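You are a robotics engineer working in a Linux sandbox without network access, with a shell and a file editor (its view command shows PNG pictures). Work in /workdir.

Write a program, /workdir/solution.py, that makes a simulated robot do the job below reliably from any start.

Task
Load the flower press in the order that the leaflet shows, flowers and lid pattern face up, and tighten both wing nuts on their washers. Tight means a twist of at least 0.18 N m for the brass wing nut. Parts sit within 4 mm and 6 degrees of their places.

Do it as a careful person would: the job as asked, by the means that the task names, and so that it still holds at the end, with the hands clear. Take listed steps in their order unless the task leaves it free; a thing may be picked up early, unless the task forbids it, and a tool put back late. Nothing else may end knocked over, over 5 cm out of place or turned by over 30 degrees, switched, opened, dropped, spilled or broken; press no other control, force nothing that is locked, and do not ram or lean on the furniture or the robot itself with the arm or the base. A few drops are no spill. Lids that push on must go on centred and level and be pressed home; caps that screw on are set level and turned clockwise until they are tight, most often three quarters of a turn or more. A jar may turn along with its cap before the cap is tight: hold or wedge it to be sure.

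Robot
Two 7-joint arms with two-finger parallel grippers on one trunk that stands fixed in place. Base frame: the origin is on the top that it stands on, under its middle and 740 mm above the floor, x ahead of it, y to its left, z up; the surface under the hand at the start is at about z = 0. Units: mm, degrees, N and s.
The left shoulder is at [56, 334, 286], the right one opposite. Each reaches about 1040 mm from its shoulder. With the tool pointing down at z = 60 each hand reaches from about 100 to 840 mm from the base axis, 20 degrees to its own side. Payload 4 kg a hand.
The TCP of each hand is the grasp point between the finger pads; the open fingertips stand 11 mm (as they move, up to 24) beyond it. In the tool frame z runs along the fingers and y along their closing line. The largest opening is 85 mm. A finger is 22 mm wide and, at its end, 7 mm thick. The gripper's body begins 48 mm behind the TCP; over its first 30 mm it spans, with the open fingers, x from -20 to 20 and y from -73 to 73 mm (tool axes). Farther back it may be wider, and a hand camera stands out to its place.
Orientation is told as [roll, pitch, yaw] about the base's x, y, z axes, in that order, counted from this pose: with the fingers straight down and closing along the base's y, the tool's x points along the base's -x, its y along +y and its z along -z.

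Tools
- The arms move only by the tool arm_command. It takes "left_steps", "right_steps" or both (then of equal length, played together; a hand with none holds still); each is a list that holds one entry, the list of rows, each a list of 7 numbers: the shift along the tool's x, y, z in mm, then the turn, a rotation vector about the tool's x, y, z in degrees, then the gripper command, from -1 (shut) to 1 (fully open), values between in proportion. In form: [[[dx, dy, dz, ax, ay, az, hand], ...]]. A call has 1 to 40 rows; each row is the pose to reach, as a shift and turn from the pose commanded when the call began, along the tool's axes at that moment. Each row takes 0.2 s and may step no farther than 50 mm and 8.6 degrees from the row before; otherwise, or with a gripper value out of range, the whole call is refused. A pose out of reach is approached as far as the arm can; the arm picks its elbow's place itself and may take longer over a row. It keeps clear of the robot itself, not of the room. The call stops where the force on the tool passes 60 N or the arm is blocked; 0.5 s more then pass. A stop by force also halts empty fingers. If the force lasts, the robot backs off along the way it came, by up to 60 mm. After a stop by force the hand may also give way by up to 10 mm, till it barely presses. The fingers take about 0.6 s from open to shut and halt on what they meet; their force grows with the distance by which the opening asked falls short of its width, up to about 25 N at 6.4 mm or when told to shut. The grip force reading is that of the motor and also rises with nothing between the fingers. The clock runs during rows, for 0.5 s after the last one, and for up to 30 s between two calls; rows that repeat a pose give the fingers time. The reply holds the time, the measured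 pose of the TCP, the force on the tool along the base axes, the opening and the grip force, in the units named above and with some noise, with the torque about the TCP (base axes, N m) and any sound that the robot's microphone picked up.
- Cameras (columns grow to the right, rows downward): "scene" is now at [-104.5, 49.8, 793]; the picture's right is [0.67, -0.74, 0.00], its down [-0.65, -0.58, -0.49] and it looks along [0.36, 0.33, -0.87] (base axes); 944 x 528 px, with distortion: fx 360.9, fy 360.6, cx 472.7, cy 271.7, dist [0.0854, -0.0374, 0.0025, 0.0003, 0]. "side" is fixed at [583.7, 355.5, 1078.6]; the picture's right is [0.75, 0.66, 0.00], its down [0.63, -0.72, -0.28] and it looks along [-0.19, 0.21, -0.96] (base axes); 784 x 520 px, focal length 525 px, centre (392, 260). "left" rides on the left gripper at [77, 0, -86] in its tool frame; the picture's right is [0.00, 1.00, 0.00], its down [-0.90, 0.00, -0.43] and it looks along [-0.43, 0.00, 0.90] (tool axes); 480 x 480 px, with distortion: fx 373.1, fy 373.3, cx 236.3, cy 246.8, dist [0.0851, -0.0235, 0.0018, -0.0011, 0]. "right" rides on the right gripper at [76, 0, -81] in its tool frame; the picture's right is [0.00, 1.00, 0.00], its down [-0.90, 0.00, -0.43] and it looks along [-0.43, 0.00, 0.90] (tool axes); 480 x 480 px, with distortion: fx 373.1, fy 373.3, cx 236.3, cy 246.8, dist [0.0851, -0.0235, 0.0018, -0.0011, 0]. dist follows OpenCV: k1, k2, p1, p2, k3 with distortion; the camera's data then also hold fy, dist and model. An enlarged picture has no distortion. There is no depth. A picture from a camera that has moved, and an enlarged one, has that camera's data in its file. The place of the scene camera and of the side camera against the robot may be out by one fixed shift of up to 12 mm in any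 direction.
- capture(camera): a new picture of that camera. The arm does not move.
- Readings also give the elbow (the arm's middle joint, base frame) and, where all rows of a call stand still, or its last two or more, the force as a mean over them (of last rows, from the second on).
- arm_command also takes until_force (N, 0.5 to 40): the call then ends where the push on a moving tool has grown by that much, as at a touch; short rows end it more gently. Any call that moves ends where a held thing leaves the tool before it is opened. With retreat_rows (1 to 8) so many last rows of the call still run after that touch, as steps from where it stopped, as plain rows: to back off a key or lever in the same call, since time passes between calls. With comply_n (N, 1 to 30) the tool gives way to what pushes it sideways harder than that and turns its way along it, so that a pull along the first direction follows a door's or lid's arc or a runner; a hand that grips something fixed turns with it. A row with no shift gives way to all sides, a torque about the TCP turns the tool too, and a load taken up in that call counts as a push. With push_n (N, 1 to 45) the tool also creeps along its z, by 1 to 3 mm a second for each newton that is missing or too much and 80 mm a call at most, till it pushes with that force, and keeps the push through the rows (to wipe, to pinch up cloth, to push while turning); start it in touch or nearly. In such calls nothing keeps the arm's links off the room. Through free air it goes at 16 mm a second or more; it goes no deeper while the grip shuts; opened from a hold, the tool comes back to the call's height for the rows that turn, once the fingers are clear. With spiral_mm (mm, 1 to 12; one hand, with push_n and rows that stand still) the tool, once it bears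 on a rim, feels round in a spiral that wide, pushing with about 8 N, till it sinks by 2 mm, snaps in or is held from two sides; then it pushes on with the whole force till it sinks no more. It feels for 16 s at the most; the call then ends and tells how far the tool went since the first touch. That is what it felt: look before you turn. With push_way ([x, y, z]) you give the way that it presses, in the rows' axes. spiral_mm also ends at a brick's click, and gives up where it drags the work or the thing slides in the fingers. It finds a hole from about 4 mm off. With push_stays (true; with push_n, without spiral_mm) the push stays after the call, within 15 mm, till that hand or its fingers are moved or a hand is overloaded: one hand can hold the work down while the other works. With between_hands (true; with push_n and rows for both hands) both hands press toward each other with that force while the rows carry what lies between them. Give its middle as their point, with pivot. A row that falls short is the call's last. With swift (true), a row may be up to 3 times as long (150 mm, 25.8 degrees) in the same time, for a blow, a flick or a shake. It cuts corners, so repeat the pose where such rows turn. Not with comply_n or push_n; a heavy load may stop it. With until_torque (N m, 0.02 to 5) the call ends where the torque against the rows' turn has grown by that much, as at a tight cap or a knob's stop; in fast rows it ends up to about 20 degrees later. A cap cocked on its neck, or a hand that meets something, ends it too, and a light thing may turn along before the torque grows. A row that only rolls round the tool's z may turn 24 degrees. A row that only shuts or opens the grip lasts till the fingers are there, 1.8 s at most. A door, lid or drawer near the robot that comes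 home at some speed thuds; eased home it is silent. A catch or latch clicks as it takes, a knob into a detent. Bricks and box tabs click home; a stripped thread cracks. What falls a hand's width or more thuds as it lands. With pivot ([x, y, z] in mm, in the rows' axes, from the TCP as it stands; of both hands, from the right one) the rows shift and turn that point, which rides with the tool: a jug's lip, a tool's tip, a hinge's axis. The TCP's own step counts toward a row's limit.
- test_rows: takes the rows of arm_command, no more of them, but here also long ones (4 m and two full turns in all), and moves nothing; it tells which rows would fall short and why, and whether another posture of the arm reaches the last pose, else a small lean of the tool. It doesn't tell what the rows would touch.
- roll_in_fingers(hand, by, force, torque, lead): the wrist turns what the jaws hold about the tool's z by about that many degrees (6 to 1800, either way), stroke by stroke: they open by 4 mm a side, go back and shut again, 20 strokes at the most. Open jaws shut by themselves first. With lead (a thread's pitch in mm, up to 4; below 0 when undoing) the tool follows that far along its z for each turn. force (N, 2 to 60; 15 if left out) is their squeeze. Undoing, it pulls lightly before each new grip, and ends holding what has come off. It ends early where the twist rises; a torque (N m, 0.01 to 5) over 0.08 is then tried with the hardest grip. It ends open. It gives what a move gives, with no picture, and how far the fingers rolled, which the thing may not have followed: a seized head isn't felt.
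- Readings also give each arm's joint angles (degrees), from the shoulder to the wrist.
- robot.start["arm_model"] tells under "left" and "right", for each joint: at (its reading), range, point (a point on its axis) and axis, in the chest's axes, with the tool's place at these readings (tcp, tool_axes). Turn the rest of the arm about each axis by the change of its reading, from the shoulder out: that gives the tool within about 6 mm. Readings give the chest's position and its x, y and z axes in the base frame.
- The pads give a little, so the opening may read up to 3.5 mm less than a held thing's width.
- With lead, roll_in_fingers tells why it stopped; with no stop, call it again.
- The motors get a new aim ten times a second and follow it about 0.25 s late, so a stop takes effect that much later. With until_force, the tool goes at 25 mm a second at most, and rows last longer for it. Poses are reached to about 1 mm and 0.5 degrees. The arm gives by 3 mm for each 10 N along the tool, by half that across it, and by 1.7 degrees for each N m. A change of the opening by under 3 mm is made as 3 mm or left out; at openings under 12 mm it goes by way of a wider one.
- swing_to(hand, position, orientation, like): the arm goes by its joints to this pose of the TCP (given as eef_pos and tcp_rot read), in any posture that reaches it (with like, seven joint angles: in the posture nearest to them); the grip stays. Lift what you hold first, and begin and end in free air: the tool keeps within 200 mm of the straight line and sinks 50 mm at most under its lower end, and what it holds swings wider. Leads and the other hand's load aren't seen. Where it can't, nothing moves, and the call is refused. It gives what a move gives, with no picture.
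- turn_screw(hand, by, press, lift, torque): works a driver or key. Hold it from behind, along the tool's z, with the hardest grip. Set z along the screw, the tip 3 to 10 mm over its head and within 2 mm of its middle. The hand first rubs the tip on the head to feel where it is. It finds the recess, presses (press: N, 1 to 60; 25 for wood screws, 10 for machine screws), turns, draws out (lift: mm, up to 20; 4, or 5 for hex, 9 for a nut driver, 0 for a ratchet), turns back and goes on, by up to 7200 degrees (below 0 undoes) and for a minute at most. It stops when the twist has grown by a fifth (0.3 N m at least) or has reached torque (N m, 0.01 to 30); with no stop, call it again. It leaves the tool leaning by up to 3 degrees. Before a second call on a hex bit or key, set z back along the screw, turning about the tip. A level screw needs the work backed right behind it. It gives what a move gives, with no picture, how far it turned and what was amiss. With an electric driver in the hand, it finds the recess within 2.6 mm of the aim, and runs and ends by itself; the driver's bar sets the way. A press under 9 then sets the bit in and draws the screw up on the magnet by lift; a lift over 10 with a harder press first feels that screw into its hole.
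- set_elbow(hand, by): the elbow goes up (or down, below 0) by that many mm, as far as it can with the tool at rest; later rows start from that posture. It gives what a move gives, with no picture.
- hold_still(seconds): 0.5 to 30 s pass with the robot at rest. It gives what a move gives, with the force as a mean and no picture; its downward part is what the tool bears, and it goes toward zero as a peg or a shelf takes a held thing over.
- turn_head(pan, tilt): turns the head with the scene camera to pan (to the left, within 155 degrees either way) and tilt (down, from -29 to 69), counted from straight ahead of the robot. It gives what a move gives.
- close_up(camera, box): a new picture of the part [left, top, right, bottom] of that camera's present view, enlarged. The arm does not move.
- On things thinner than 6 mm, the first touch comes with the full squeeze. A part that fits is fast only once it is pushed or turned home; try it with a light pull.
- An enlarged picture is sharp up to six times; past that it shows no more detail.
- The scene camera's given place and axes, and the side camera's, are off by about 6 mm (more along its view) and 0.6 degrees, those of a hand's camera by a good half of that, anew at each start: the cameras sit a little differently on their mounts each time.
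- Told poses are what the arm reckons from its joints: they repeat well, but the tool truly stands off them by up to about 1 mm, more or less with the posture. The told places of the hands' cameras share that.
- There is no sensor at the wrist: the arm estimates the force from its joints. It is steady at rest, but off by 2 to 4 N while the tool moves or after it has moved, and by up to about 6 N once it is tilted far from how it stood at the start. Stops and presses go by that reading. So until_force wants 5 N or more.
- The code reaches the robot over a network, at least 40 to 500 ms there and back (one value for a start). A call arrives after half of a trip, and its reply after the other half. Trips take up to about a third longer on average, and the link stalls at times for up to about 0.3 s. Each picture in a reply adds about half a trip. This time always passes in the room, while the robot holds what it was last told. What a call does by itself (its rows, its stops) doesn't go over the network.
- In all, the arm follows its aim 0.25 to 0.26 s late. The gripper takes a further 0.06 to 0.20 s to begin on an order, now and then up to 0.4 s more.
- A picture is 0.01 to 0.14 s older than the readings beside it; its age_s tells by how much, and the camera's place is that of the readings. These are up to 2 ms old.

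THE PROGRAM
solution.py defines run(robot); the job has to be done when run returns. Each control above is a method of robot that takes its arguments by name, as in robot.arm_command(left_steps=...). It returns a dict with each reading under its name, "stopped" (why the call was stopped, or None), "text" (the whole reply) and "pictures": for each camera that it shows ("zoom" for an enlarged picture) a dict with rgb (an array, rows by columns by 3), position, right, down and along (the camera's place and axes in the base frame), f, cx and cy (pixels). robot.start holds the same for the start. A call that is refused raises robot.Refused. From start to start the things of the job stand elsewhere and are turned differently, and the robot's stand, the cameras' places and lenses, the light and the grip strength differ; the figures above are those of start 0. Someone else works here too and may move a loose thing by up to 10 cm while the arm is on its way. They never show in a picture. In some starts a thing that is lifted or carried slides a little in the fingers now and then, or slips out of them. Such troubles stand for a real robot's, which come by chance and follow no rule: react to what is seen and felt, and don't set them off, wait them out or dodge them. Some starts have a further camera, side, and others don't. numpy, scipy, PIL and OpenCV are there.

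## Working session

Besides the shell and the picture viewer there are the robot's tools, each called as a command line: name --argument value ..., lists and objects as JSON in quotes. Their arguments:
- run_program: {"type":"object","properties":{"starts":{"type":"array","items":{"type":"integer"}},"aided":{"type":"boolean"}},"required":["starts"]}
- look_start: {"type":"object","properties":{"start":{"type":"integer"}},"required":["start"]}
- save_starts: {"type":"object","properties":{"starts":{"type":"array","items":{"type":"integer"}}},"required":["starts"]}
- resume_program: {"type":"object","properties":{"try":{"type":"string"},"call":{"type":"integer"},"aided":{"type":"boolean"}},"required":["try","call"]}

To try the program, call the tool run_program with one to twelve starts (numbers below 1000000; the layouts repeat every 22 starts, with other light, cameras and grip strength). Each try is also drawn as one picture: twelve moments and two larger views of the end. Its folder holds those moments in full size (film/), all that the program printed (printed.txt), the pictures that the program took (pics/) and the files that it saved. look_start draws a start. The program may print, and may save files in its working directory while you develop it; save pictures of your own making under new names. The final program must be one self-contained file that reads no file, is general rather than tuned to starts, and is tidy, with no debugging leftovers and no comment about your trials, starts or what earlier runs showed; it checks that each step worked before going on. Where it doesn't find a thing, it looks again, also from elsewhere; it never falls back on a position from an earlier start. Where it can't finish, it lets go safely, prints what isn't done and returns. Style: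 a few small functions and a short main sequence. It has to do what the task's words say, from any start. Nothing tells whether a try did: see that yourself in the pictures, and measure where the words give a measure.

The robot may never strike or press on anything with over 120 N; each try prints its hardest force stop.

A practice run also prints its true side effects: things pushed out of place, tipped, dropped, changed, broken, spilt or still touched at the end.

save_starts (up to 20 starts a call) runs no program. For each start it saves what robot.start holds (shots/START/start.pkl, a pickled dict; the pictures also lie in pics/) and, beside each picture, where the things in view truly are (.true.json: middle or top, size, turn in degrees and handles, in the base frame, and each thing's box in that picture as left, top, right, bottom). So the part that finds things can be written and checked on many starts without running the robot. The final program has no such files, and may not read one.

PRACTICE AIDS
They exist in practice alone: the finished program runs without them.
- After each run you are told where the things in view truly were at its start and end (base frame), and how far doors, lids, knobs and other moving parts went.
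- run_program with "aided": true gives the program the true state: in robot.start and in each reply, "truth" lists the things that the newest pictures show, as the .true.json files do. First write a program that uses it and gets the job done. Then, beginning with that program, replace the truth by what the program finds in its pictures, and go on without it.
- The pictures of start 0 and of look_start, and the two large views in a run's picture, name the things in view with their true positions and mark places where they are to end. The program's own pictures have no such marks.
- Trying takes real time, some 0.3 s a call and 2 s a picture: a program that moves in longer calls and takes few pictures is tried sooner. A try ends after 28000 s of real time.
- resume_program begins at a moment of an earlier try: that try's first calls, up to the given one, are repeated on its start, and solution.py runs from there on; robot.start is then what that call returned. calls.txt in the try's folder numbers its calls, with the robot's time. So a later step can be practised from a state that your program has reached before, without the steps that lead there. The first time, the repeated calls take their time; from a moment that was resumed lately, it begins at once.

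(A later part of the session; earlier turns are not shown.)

```bash
cd /workdir && wc -l src/*.py && tail -60 runs/058_start20/log.txt
```

```text
  353 src/a_core.py
  106 src/b_fit.py
  178 src/c_boards.py
  257 src/d_bench.py
  293 src/e_layers.py
  161 src/f_small.py
   60 src/g_washers.py
  291 src/h_nuts.py
   51 src/z_main.py
 1750 total
held [ 0.1  -0.57 -0.36] ypr[-0.21 -0.51 -1.22] 0.96 0.6 54.0 6 0 0
bolts [364.64 517.     0.15] ypr[120.36   0.     0.  ] s0.00/0.00 [np.float64(0.89), np.float64(0.83)] 145.83
turn over [14.14 16.85 23.4 ] ypr[50.  0.  0.] s0.00/0.00 [-39.09  46.58  91.69] ypr[-50. -72. 180.] s0.00/0.00 [81.61  0.    7.66] ypr[180. -60. 180.] s0.00/0.00 6.120684840002246 12.0
320s across [347.3 519.8  42.2] [-9.8 12.4  0.8] err [-0.05  0.01  1.19] gap 54.0 F [ 0.1 -2.2  5.3] T [ 0.23  0.1  -0.09] q [ -10   38   23  117   -9   37 -133]  
336s at grip [262.7 534.4  31.5] [170.6  60.    0.2] err [0.29 0.29 0.17] gap 68.0 F [-3.1 -3.2  0.1] T [ 0.21 -0.42  0.4 ] q [ -97   63    9  139  -81   62 -153]  
337s gripped [262.3 534.9  31.6] [170.3  60.   -0.2] err [-0.11  0.79  0.27] gap 54.0 F [-3.7 -2.9 -0.6] T [ 0.2  -0.42  0.42] q [ -97   63    9  140  -81   62 -153]  
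TROUBLE row 1 steps farther than a row can; nothing moved 341.6 None
bolts [364.46 516.57   0.13] ypr[120.35   0.     0.  ] s0.00/0.00 [np.float64(0.91), np.float64(0.81)] 145.98
fallen [14.34 15.98 24.7 ] ypr[-129.68   -0.86    0.46] s0.00/0.00 0.97 1 2
cramp 2.4 0 False
layer daisy [342.67 520.09  23.49] ypr[-9.43  0.36  0.14] s1.00/1.00 plain (6, 0, 0)
398s at grip [345.2 520.3  39.9] [-9.4  6.  -0.2] err [-0.35  0.06 -0.  ] gap 69.1 F [-0.2 -1.9  1.2] T [ 0.26  0.07 -0.01] q [ -21   34   13  121   -7   30 -132]  
399s gripped [345.9 520.7  41.1] [-9.5  5.6  0. ] err [0.35 0.46 1.2 ] gap 54.0 F [-0.3 -2.2  4.6] T [ 0.22  0.01 -0.17] q [ -21   34   13  122   -7   29 -132]  
held [ 0.38  0.98 -0.3 ] ypr[-0.12  0.02  0.05] 1.0 0.63 54.0 6 0 0
bolts [364.39 516.68   0.04] ypr[120.37   0.     0.  ] s0.00/0.00 [np.float64(0.88), np.float64(0.86)] 145.92
turn over [14.14 16.85 23.4 ] ypr[50.  0.  0.] s0.00/0.00 [-39.09  46.58  91.69] ypr[ -50.  -72. -180.] s0.00/0.00 [81.61  0.    7.66] ypr[180. -60. 180.] s0.00/0.00 6.106564236629472 12.0
416s across [344.8 520.   41.6] [-9.7  5.9 -0.1] err [-0.59 -0.08  0.25] gap 54.0 F [-0.1 -1.3 -0.8] T [ 0.18 -0.09  0.04] q [ -22   34   12  122   -6   29 -133]  
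431s at grip [262.4 534.   31.1] [170.5  60.2   0.3] err [-0.14  0.18  0.12] gap 68.0 F [-2.9 -1.2 -1.1] T [-0.06 -0.43  0.29] q [ -97   63   10  139  -81   63 -153]  
433s gripped [262.3 534.   31.5] [170.8  60.2   0.3] err [-0.24  0.18  0.52] gap 54.0 F [-2.2 -2.2 -1.4] T [ 0.06 -0.55  0.47] q [ -97   63   10  140  -81   63 -153]  
TROUBLE row 1 steps farther than a row can; nothing moved 437.2 None
bolts [364.71 516.52   0.01] ypr[120.36   0.     0.  ] s0.00/0.00 [np.float64(0.89), np.float64(0.85)] 145.97
fallen [14.3  16.2  22.88] ypr[50.08  0.16  0.68] s0.00/0.00 0.97 1 2
cramp 4.8 0 False
layer daisy [342.3  519.89  23.32] ypr[170.45  -0.22   0.14] s0.99/1.00 plain (6, 180, 0)
493s at grip [344. 519.  39.] [-9.6  6.   0.1] err [-0.51 -0.35 -0.52] gap 69.1 F [-0.6 -0.4  0.7] T [ 0.11 -0.03  0.  ] q [ -20   34   14  122   -7   29 -132]  
495s gripped [345.  519.9  41.4] [-9.6  5.8  0.1] err [0.49 0.55 1.88] gap 54.0 F [ 0.9 -1.4  4.8] T [ 0.14  0.12 -0.07] q [ -20   34   14  122   -8   29 -132]  
held [ 0.37 -0.31  0.07] ypr[ 0.06  0.05 -0.33] 1.0 0.63 54.0 6 0 0
bolts [364.82 516.47   0.06] ypr[120.37   0.     0.  ] s0.00/0.00 [np.float64(0.85), np.float64(0.82)] 146.04
turn over [14.14 16.85 23.4 ] ypr[50.  0.  0.] s0.00/0.00 [-39.09  46.58  91.69] ypr[ -50.  -72. -180.] s0.00/0.00 [81.61  0.    7.66] ypr[180. -60. 180.] s0.00/0.00 5.936307336048557 12.0
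512s across [346.2 520.   41.6] [-10.    5.9  -0.3] err [0.02 0.11 0.13] gap 54.0 F [-0.5 -1.2  1.1] T [ 0.16 -0.09  0.  ] q [ -21   34   13  121   -7   30 -132]  
526s at grip [262.3 534.   31.7] [170.3  59.9   0. ] err [-0.38 -0.29  0.52] gap 67.5 F [-4.3 -2.1 -1.2] T [ 0.01 -0.49  0.5 ] q [ -96   63   10  140  -81   63 -153]  
528s gripped [262.8 534.9  31.6] [170.3  59.9  -0.1] err [0.12 0.61 0.42] gap 54.0 F [-2.1 -3.1 -1.1] T [ 0.14 -0.33  0.56] q [ -96   63   10  140  -81   63 -153]  
TROUBLE row 1 steps farther than a row can; nothing moved 532.4 None
bolts [364.63 516.6    0.16] ypr[120.34   0.     0.  ] s0.00/0.00 [np.float64(0.87), np.float64(0.81)] 146.09
fallen [13.76 15.68 22.71] ypr[49.71  0.05  0.6 ] s0.00/0.00 0.96 1 2
cramp 4.8 0 False
layer daisy [342.91 519.86  23.49] ypr[170.11  -0.18   0.18] s0.99/1.00 plain (6, 180, 0)
588s at grip [345.4 519.   39.9] [-9.5  6.3  0.1] err [ 0.16 -0.4   0.18] gap 69.1 F [ 0.1 -0.9  0.1] T [ 0.13 -0.03  0.04] q [ -20   34   13  122   -7   30 -133]  
590s gripped [345.9 519.1  41.2] [-9.7  6.   0.3] err [ 0.66 -0.3   1.48] gap 54.0 F [ 1.3 -4.1  3.6] T [ 0.39  0.12 -0.05] q [ -20   34   13  122   -7   29 -133]  
held [-0.63  0.27 -0.19] ypr[-0.13 -0.09 -0.04] 0.99 0.62 54.0 6 0 0
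bolts [364.62 516.47   0.09] ypr[120.38   0.     0.  ] s0.00/0.00 [np.float64(0.86), np.float64(0.84)] 145.93
turn over [14.14 16.85 23.4 ] ypr[50.  0.  0.] s0.00/0.00 [-39.09  46.58  91.69] ypr[ -50.  -72. -180.] s0.00/0.00 [81.61  0.    7.66] ypr[180. -60. 180.] s0.00/0.00 5.970703371569339 12.0
607s across [345.2 520.1  41.5] [-9.6  6.   0.1] err [-0.12  0.31  0.11] gap 54.0 F [ 0.4 -2.5 -0.2] T [0.35 0.11 0.07] q [ -21   34   12  122   -6   29 -133]  
622s at grip [262.7 533.9  31. ] [170.5  60.1   0.1] err [ 0.26  0.27 -0.17] gap 67.5 F [-4.6 -1.3 -2. ] T [-0.09 -0.63  0.38] q [ -97   63    9  140  -81   62 -153]  
623s gripped [262.3 534.   31.8] [170.6  60.1   0.2] err [-0.14  0.37  0.63] gap 54.0 F [-1.2 -3.2  0.9] T [ 0.22 -0.53  0.63] q [ -97   63    9  140  -81   62 -153]  
TROUBLE row 1 steps farther than a row can; nothing moved 627.6 None
bolts [364.71 516.71   0.22] ypr[120.42   0.     0.  ] s0.00/0.00 [np.float64(0.91), np.float64(0.87)] 146.11
fallen [14.7  15.81 23.41] ypr[49.99  0.35  0.16] s0.00/0.00 0.96 1 2
cramp 3.6 0 False
layer daisy [342.58 520.73  23.34] ypr[170.4   -0.45  -0.01] s1.00/1.00 plain (6, 180, 0)
684s at grip [344.  520.4  39.5] [-9.6  6.3  0.1] err [-0.29  1.19 -0.43] gap 69.1 F [ 0.1 -1.5  1.1] T [ 0.14 -0.01  0.04] q [ -21   34   13  122   -6   29 -133]  
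686s gripped [344.9 520.4  41.1] [-9.6  6.   0.3] err [0.61 1.19 1.17] gap 54.0 F [ 0.1 -0.4  2.3] T [0.02 0.1  0.  ] q [ -21   34   13  122   -6   29 -133]  
held [-0.29  0.02 -0.21] ypr[ 0.02  0.07 -0.37] 0.99 0.62 54.0 6 0 0
bolts [364.27 516.63   0.18] ypr[120.4   0.    0. ] s0.00/0.00 [np.float64(0.92), np.float64(0.89)] 145.96
turn over [14.14 16.85 23.4 ] ypr[50.  0.  0.] s0.00/0.00 [-39.09  46.58  91.69] ypr[ -50.  -72. -180.] s0.00/0.00 [81.61  0.    7.66] ypr[180. -60. 180.] s0.00/0.00 6.088780246365861 12.0
702s across [344.7 520.6  41.7] [-9.7  5.9  0.2] err [0.04 0.45 0.16] gap 54.0 F [ 0.6 -1.3  0.5] T [0.19 0.09 0.03] q [ -22   34   12  122   -6   29 -133]  
717s at grip [262.6 533.8  31. ] [171.   60.1   0.7] err [ 0.47  0.23 -0.48] gap 68.0 F [-2.6 -3.2 -0.9] T [ 0.12 -0.33  0.59] q [ -97   63    9  139  -81   62 -153]  
718s gripped [262.3 534.2  31.8] [170.1  60.4   0. ] err [0.17 0.63 0.32] gap 54.0 F [-2.  -3.1  0.8] T [ 0.26 -0.44  0.67] q [ -97   63    9  139  -80   62 -153]  
TROUBLE row 1 steps farther than a row can; nothing moved 723.0 None
FAILED 734.7
```

```bash
cd /workdir && cat src/a_core.py
```

```text
"""Load the flower press as its leaflet shows and tighten both wing nuts (mm, degrees, N)."""
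import contextlib
from functools import partial

import cv2
import numpy as np
from numpy.linalg import norm
from scipy import ndimage, optimize
from scipy.spatial.transform import Rotation

UP = np.array([0.0, 0.0, 1.0])
DOWNWARD = np.diag([-1.0, 1.0, -1.0])
NOTHING = np.zeros((1, 3))
UPPER_ARM, FOREARM, WRIST, HEADROOM = 421.0, 314.0, 310.0, 78.0


class Trouble(Exception):
    """A step did not come out as it should."""


def expect(condition, complaint):
    if not condition:
        raise Trouble(complaint)


# Geometry

def turn(vector):
    return Rotation.from_rotvec(vector, degrees=True).as_matrix()


def turn_of(matrix):
    return Rotation.from_matrix(matrix).as_rotvec(degrees=True)


def spin(yaw):
    return turn(UP * yaw)


def wrap(angle, period=360.0):
    return (angle + period / 2) % period - period / 2


def bearing(vector):
    return np.degrees(np.arctan2(vector[1], vector[0]))


def attitude(yaw, lean=0.0, roll=0.0):
    """Tool axes; a positive lean swings the hand's camera over the top."""
    return Rotation.from_euler('xyz', [roll, lean, yaw], degrees=True).as_matrix() @ DOWNWARD


def angles_of(axes):
    return Rotation.from_matrix(axes @ DOWNWARD).as_euler('xyz', degrees=True)[::-1]


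def block(xs, ys, zs):
    return np.array([[x, y, z] for x in xs for y in ys for z in zs], float)


def ring(radius, centre=(0, 0, 0), count=24):
    angle = np.linspace(0, 2 * np.pi, count, endpoint=False)
    return np.stack([np.cos(angle), np.sin(angle), 0 * angle], -1) * radius + centre


class Pose:
    """A place with axes; for a fitted thing also the share of its edges that show and that the picture bears out."""

    def __init__(self, place, axes=np.eye(3), support=0.0, seen=0.0):
        self.place, self.axes, self.support, self.seen = np.array(place, float), axes, support, seen

    def __add__(self, shift):
        return Pose(self.place + shift, self.axes)

    def __matmul__(self, other):
        return Pose(self.at(other.place), self.axes @ other.axes)

    def inverse(self):
        return Pose(-self.place @ self.axes, self.axes.T)

    def at(self, points):
        return self.place + np.asarray(points, float) @ self.axes.T

    def turned(self, vector):
        return Pose(self.place, self.axes @ turn(vector))

    def lifted_to(self, height):
        return Pose([*self.place[:2], height], self.axes)

    def gap_to(self, other):
        return norm((self.place - other.place)[:2])

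    @property
    def yaw(self):
        return bearing(self.axes[:, 0])

    @property
    def tilt(self):
        return np.degrees(np.arccos(np.clip(self.axes[2, 2], -1, 1)))


def finger_length(gap):
    """How far the fingertips stand beyond the TCP at this opening."""
    return np.sqrt(57.15 ** 2 - (gap / 2 - 5.2) ** 2) - 32.5


def gripper_solids(gap, spare=0.0):
    """The fingers and their links as convex bodies in the tool frame."""
    tip, inner = finger_length(gap), gap / 2
    finger = np.vstack([block([-11 - spare, 11 + spare], [inner - spare, inner + 7 + spare], [tip + spare]),
                        block([-11 - spare, 11 + spare], [inner - spare, inner + 13 + spare], [tip - 38])])
    links = np.vstack([block([-19, 19], [inner + 4, inner + 33], [tip - 42]), block([-19, 19], [inner + 4, 62], [-55])])
    return [finger, finger * [1, -1, 1], links, links * [1, -1, 1]]


def gripper_points(width, opening):
    """Points all over the gripper as it closes from an opening to a width, in the tool frame."""
    across = np.outer([-1, 1], np.linspace(width / 2, opening / 2 + 8, 3)).ravel()
    return np.vstack([block(np.linspace(-11, 11, 5), across, finger_length(width) - np.array([0, 4, 8, 14, 24, 36])),
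                      block(np.linspace(-19, 19, 5), np.linspace(-1, 1, 15) * (opening / 2 + 34), [finger_length(opening) - 42]),
                      block([-20, 20], np.linspace(-70, 70, 9), [-50, -75]), block([-45, 45], [-40, 0, 40], [-85, -120, -160])])


# The robot

def camera_pose(picture):
    axes = np.array([picture[k] for k in ('right', 'down', 'along')]).T
    return Pose(picture['position'], Rotation.from_matrix(axes).as_matrix())


class View:
    """A hand camera's picture with its place in the base frame."""

    def __init__(self, picture, hand):
        self.rgb, self.gap = picture['rgb'], hand.gap
        self.tool = Pose(hand.now.place, camera_pose(picture).axes @ hand.camera.axes.T)
        self.told = self.tool @ hand.camera
        self.focal = np.array([picture['f'], picture.get('fy', picture['f'])])
        self.centre = np.array([picture['cx'], picture['cy']])
        self.dist = np.array(picture.get('dist', np.zeros(5)), float)
        self.correct(hand.mount)
        self.prepare()

    def prepare(self):
        self.colour = self.rgb.astype(np.float32)
        self.clear = np.pad(np.full(np.subtract(self.rgb.shape[:2], 4), 255, np.uint8), 2)
        for solid in gripper_solids(self.gap, 1.2):
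            self.hide(self.tool.at(solid))

    def correct(self, mount):
        """Apply the camera's shift and turn on its mount, given in tool axes."""
        self.eye = self.told.place + self.tool.axes @ mount[:3]
        self.axes = turn(self.tool.axes @ mount[3:]) @ self.told.axes

    def project(self, points):
        local = (points - self.eye) @ self.axes
        flat = np.clip(local[..., :2] / np.maximum(local[..., 2:], 1e-3), -1.2, 1.2)
        x, y, (k1, k2, p1, p2, k3) = flat[..., 0], flat[..., 1], self.dist
        r = x * x + y * y
        bend = np.stack([2 * p1 * x * y + p2 * (r + 2 * x * x), p1 * (r + 2 * y * y) + 2 * p2 * x * y], -1)
        return (flat * (1 + r * (k1 + r * (k2 + r * k3)))[..., None] + bend) * self.focal + self.centre

    def slid(self, points, height):
        """The points at this height that show at the same places of the picture."""
        return self.eye + (points - self.eye) * (height - self.eye[2]) / (points[..., 2:] - self.eye[2])

    def middle(self, height):
        """The point at this height that shows in the middle of what the fingers leave of the picture."""
        return self.slid(self.eye + self.axes @ [0, -0.11, 1], height)

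    def pixels(self, places, image=None):
        flat = places.reshape(-1, 2).astype(np.float32)
        padded = np.pad(flat, ((0, 1024 - len(flat) % 1024), (0, 0))).reshape(-1, 1024, 2)
        values = cv2.remap(self.colour if image is None else image, padded, None, cv2.INTER_LINEAR)
        values = values.reshape(padded.size // 2, -1)
        return values[:len(flat)].reshape(*places.shape[:-1], values.shape[1])

    def sees(self, places):
        return self.pixels(places, self.clear)[..., 0] > 250

    def hide(self, corners):
        """Leave out the part of the picture that this convex body covers."""
        cv2.fillConvexPoly(self.clear, cv2.convexHull(self.project(corners).astype(np.int32)), 0)

    def clutter(self, corners):
        """A map of all in the picture that is neither the bare blue table nor the convex body with these corners."""
        busy = (self.colour[..., 0] > self.colour[..., 2]).astype(np.float32)
        return cv2.fillConvexPoly(busy, cv2.convexHull(self.project(corners).astype(np.int32)), 0)

    def plan(self, pose, half, grain=1.0):
        """A patch of a pose's x-y plane as seen from above: its x and y, its colours and which of them show."""
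        x, y = np.meshgrid(*(np.arange(-h, h + grain / 2, grain) for h in half))
        places = self.project(pose.at(np.stack([x, y, 0 * x], -1)))
        return x, y, self.pixels(places), self.sees(places)


class Hand:
    """One arm with its gripper and camera."""

    def __init__(self, robot, side):
        self.robot, self.side, self.sign = robot, side, 1 if side == 'left' else -1
        self.shoulder = np.array(robot.start['arm_model'][side]['point'][1]) + robot.start['chest position']
        self.mount, self.burden = np.zeros(6), NOTHING
        self.note(robot.start)
        self.aim, self.aim_gap = self.now, min(self.gap, 85.0)
        self.camera = self.now.inverse() @ camera_pose(robot.start['pictures'][side])

    def note(self, reply):
        self.reply = reply
        self.now = Pose(reply[f'{self.side}_eef_pos'], attitude(*reply[f'{self.side}_tcp_rot'][::-1]))
        self.gap = reply[f'{self.side}_finger_gap']
        self.force = np.array(reply[f'{self.side}_wrist_force'])
        self.torque = np.array(reply[f'{self.side}_ft_torque'])
        self.joints = np.array(reply[f'{self.side}_joint angles'])

    def play(self, poses, **options):
        """Run through these poses, one a row; tell whether the arm was stopped on the way."""
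        for first in range(0, len(poses), 40):
            part = poses[first:first + 40]
            steps = [self.aim.inverse() @ pose for pose in part]
            rows = [np.r_[step.place, turn_of(step.axes), self.aim_gap / 42.5 - 1].tolist() for step in steps]
            self.note(self.robot.arm_command(**{f'{self.side}_steps': [rows]}, **options))
            self.aim = self.now if self.reply['stopped'] or 'out of reach' in self.reply['text'] else part[-1]
            if 'left the tool' in (self.reply['stopped'] or ''):
                self.burden = NOTHING
                raise Trouble('the part has slipped out of the fingers')
            if self.reply['stopped']:
                return True
        return False

    @staticmethod
    def path(start, goal, step=45.0, swing=None, arch=1):
        """Rows along a line, turning by the given yaw or else the short way round; an arch puts off the change of height."""
        begin, shift = angles_of(start.axes), goal.place - start.place
        change = wrap(angles_of(goal.axes) - begin)
        change[0] = change[0] if swing is None else swing
        count = int(max(norm(shift * [1, 1, arch]) / step, np.hypot(abs(change[0]) + abs(change[2]), change[1]) / 8.2)) + 1
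        return [Pose(start.place + shift * [k, k, k ** arch], attitude(*(begin + change * k)))
                for k in np.arange(1, count + 1) / count]

    def move(self, goal, step=45.0, rest=1, **options):
        return self.play(self.path(self.aim, goal, step) + [goal] * rest, **options)

    def feel(self, goal, force=8.0):
        """Go gently to a pose; tell whether something was touched before it."""
        return self.move(goal, step=4.0, until_force=force)

    def trimmed(self, goal):
        """The aim that makes up for what the joints fell short by in the last move."""
        expect(norm(self.aim.place - self.now.place) < 4 and 'out of reach' not in self.reply['text'],
               'the arm does not get there')
        return self.aim @ self.now.inverse() @ goal

    def sink(self, goal):
        """Come straight down to a pose exactly."""
        self.move(goal + UP * 9, step=10.0)
        for height in (4, 0):
            self.move(self.trimmed(goal + UP * height), rest=2)

    def grip(self, gap):
        self.aim_gap = float(np.clip(gap, 0, 85))
        self.play([self.aim])

    def limbs(self, pose):
        """The wrist, and the highest place that the elbow can take, with the tool at this pose."""
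        wrist = pose.at([0, 0, -WRIST])
        line = wrist - self.shoulder
        span = norm(line)
        along = np.clip((UPPER_ARM ** 2 + span ** 2 - FOREARM ** 2) / (2 * span), -UPPER_ARM, UPPER_ARM)
        above = UP - line * line[2] / span ** 2
        return wrist, self.shoulder + line / span * along + above / norm(above) * np.sqrt(UPPER_ARM ** 2 - along ** 2)

    def wrist_angles(self, pose):
        """The wrist's bend, and its twist from the middle of its range."""
        wrist, elbow = self.limbs(pose)
        x, y, z = (wrist - elbow) @ pose.axes
        return np.degrees(np.arctan2(np.hypot(x, y), z)), np.degrees(np.arctan2(y, x))

    def ease(self, pose):
        """How far the arm stays from its limits at this pose, and the wrist from bending backwards, roughly in degrees."""
        (wrist, elbow), (bend, twist) = self.limbs(pose), self.wrist_angles(pose)
        span, forearm = norm(wrist - self.shoulder), wrist - elbow
        inward = np.cross(np.cross(elbow - self.shoulder, forearm), forearm)
        droop = bearing(np.array([forearm / norm(forearm), inward / (norm(inward) + 1e-9)]) @ pose.axes[:, 2])
        return min((span - 245) / 2, (730 - span) / 2, 117 - bend, droop - 5, 175 - abs(twist))

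    def easiest(self, poses, enough=20.0):
        """The first of these poses that the arm takes with ease, or else the least strained one."""
        return max(poses, key=lambda pose: min(self.ease(pose), enough))

    def crossing(self, start, goal):
        """Rows between two high poses that turn the way round that the wrist allows and strain the arm least."""
        sweep = wrap(bearing(self.limbs(goal)[0] - self.shoulder) - bearing(self.limbs(start)[0] - self.shoulder))
        twist = wrap(self.wrist_angles(goal)[1] + 180 * (self.joints[5] < 0))
        wanted = twist + self.sign * self.joints[6] + sweep
        yaws = angles_of(start.axes)[0], angles_of(goal.axes)[0]
        swing = wanted + wrap(yaws[1] - yaws[0] - wanted)
        early, late = Pose(start.place, goal.axes), Pose(goal.place, start.axes)
        first, last = Pose(start.place, attitude(yaws[0])), Pose(goal.place, attitude(yaws[1]))
        arches = (3, 2, 1) if start.place[2] > goal.place[2] + 100 else (1,)
        ways = [self.path(start, goal, swing=swing, arch=arch) for arch in arches]
        ways += [self.path(start, first) + self.path(first, last, swing=swing, arch=arches[0]) + self.path(last, goal),
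                 self.path(start, late, arch=arches[0]) + self.path(late, goal, swing=swing),
                 self.path(start, early, swing=swing) + self.path(early, goal, arch=arches[0])]
        eases = [min(12.0, *(self.ease(pose) for pose in way)) for way in ways]
        return next(way for way, ease in zip(ways, eases) if ease >= max(eases) - 2)

    def clear(self, pose, height=0.0):
        """The pose raised to this height, and so far that the fingers and their load pass over all the work."""
        return pose.lifted_to(max(pose.place[2], height, HEADROOM + 35, HEADROOM - (self.burden @ pose.axes[2]).min()))

    def travel(self, goal, height=0.0):
        """Rise, cross over and come down at the pose."""
        self.unfold(goal)
        start, over = self.clear(self.aim, height), self.clear(goal, height)
        rows = self.path(self.aim, start) if start.place[2] > self.aim.place[2] else []
        expect(not self.play(rows + self.crossing(start, over) + [over] * 2), 'the arm was stopped on its way')
        self.unfold(goal)
        sag = self.limbs(self.aim)[1][2] - self.reply[f'{self.side}_elbow'][2]
        if sag > 25:
            with contextlib.suppress(self.robot.Refused):
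                self.note(self.robot.set_elbow(hand=self.side, by=float(sag)))
        miss = self.now.place - self.aim.place
        self.aim = self.now if norm(miss) > 2 else self.aim + 0.3 * miss
        if norm(self.aim.place - goal.place) > 1.5:
            expect(not self.move(goal, rest=2), 'the arm was stopped on its way')

    def unfold(self, goal):
        """If the shoulder or the wrist is bent backwards and the hand is empty, swing into the plain posture high over a pose."""
        if not self.burden.any() and (self.joints[5] < 0 or self.joints[1] < 0 and abs(self.joints[2]) > 60):
            say(self, 'unfold')
            high = goal.lifted_to(max(goal.place[2], 300))
            self.move(self.aim.lifted_to(high.place[2]))
            like = [-self.sign * bearing(high.place - self.shoulder), 25, 0, 65, 0, 90, -self.sign * self.wrist_angles(high)[1]]
            with contextlib.suppress(self.robot.Refused):
                self.note(self.robot.swing_to(hand=self.side, position=high.place.tolist(), like=np.array(like).tolist(),
                                              orientation=angles_of(high.axes)[::-1].tolist()))
                self.aim = self.now

    def stance(self, point, axes, distance, pixel=(240, 170)):
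        """The pose with these axes from which the point shows at this pixel from this far."""
        ray = self.camera.axes @ np.append((np.array(pixel) - 240) / 373, 1)
        return Pose(point - axes @ (self.camera.place + self.mount[:3] + distance * ray / norm(ray)), axes)

    def look(self):
        return View(self.robot.capture(camera=self.side)['pictures'][self.side], self)

    def enlarge(self, view, point, half):
        """A closer picture of what lies within this distance of a point of the present view."""
        size = np.clip(half * view.focal[0] / norm(point - view.eye), 40, 200)
        middle = np.clip(view.project(point), size, len(view.rgb) - size)
        box = np.round([*(middle - size), *(middle + size)]).astype(int).tolist()
        return View(self.robot.close_up(camera=self.side, box=box)['pictures']['zoom'], self)
```

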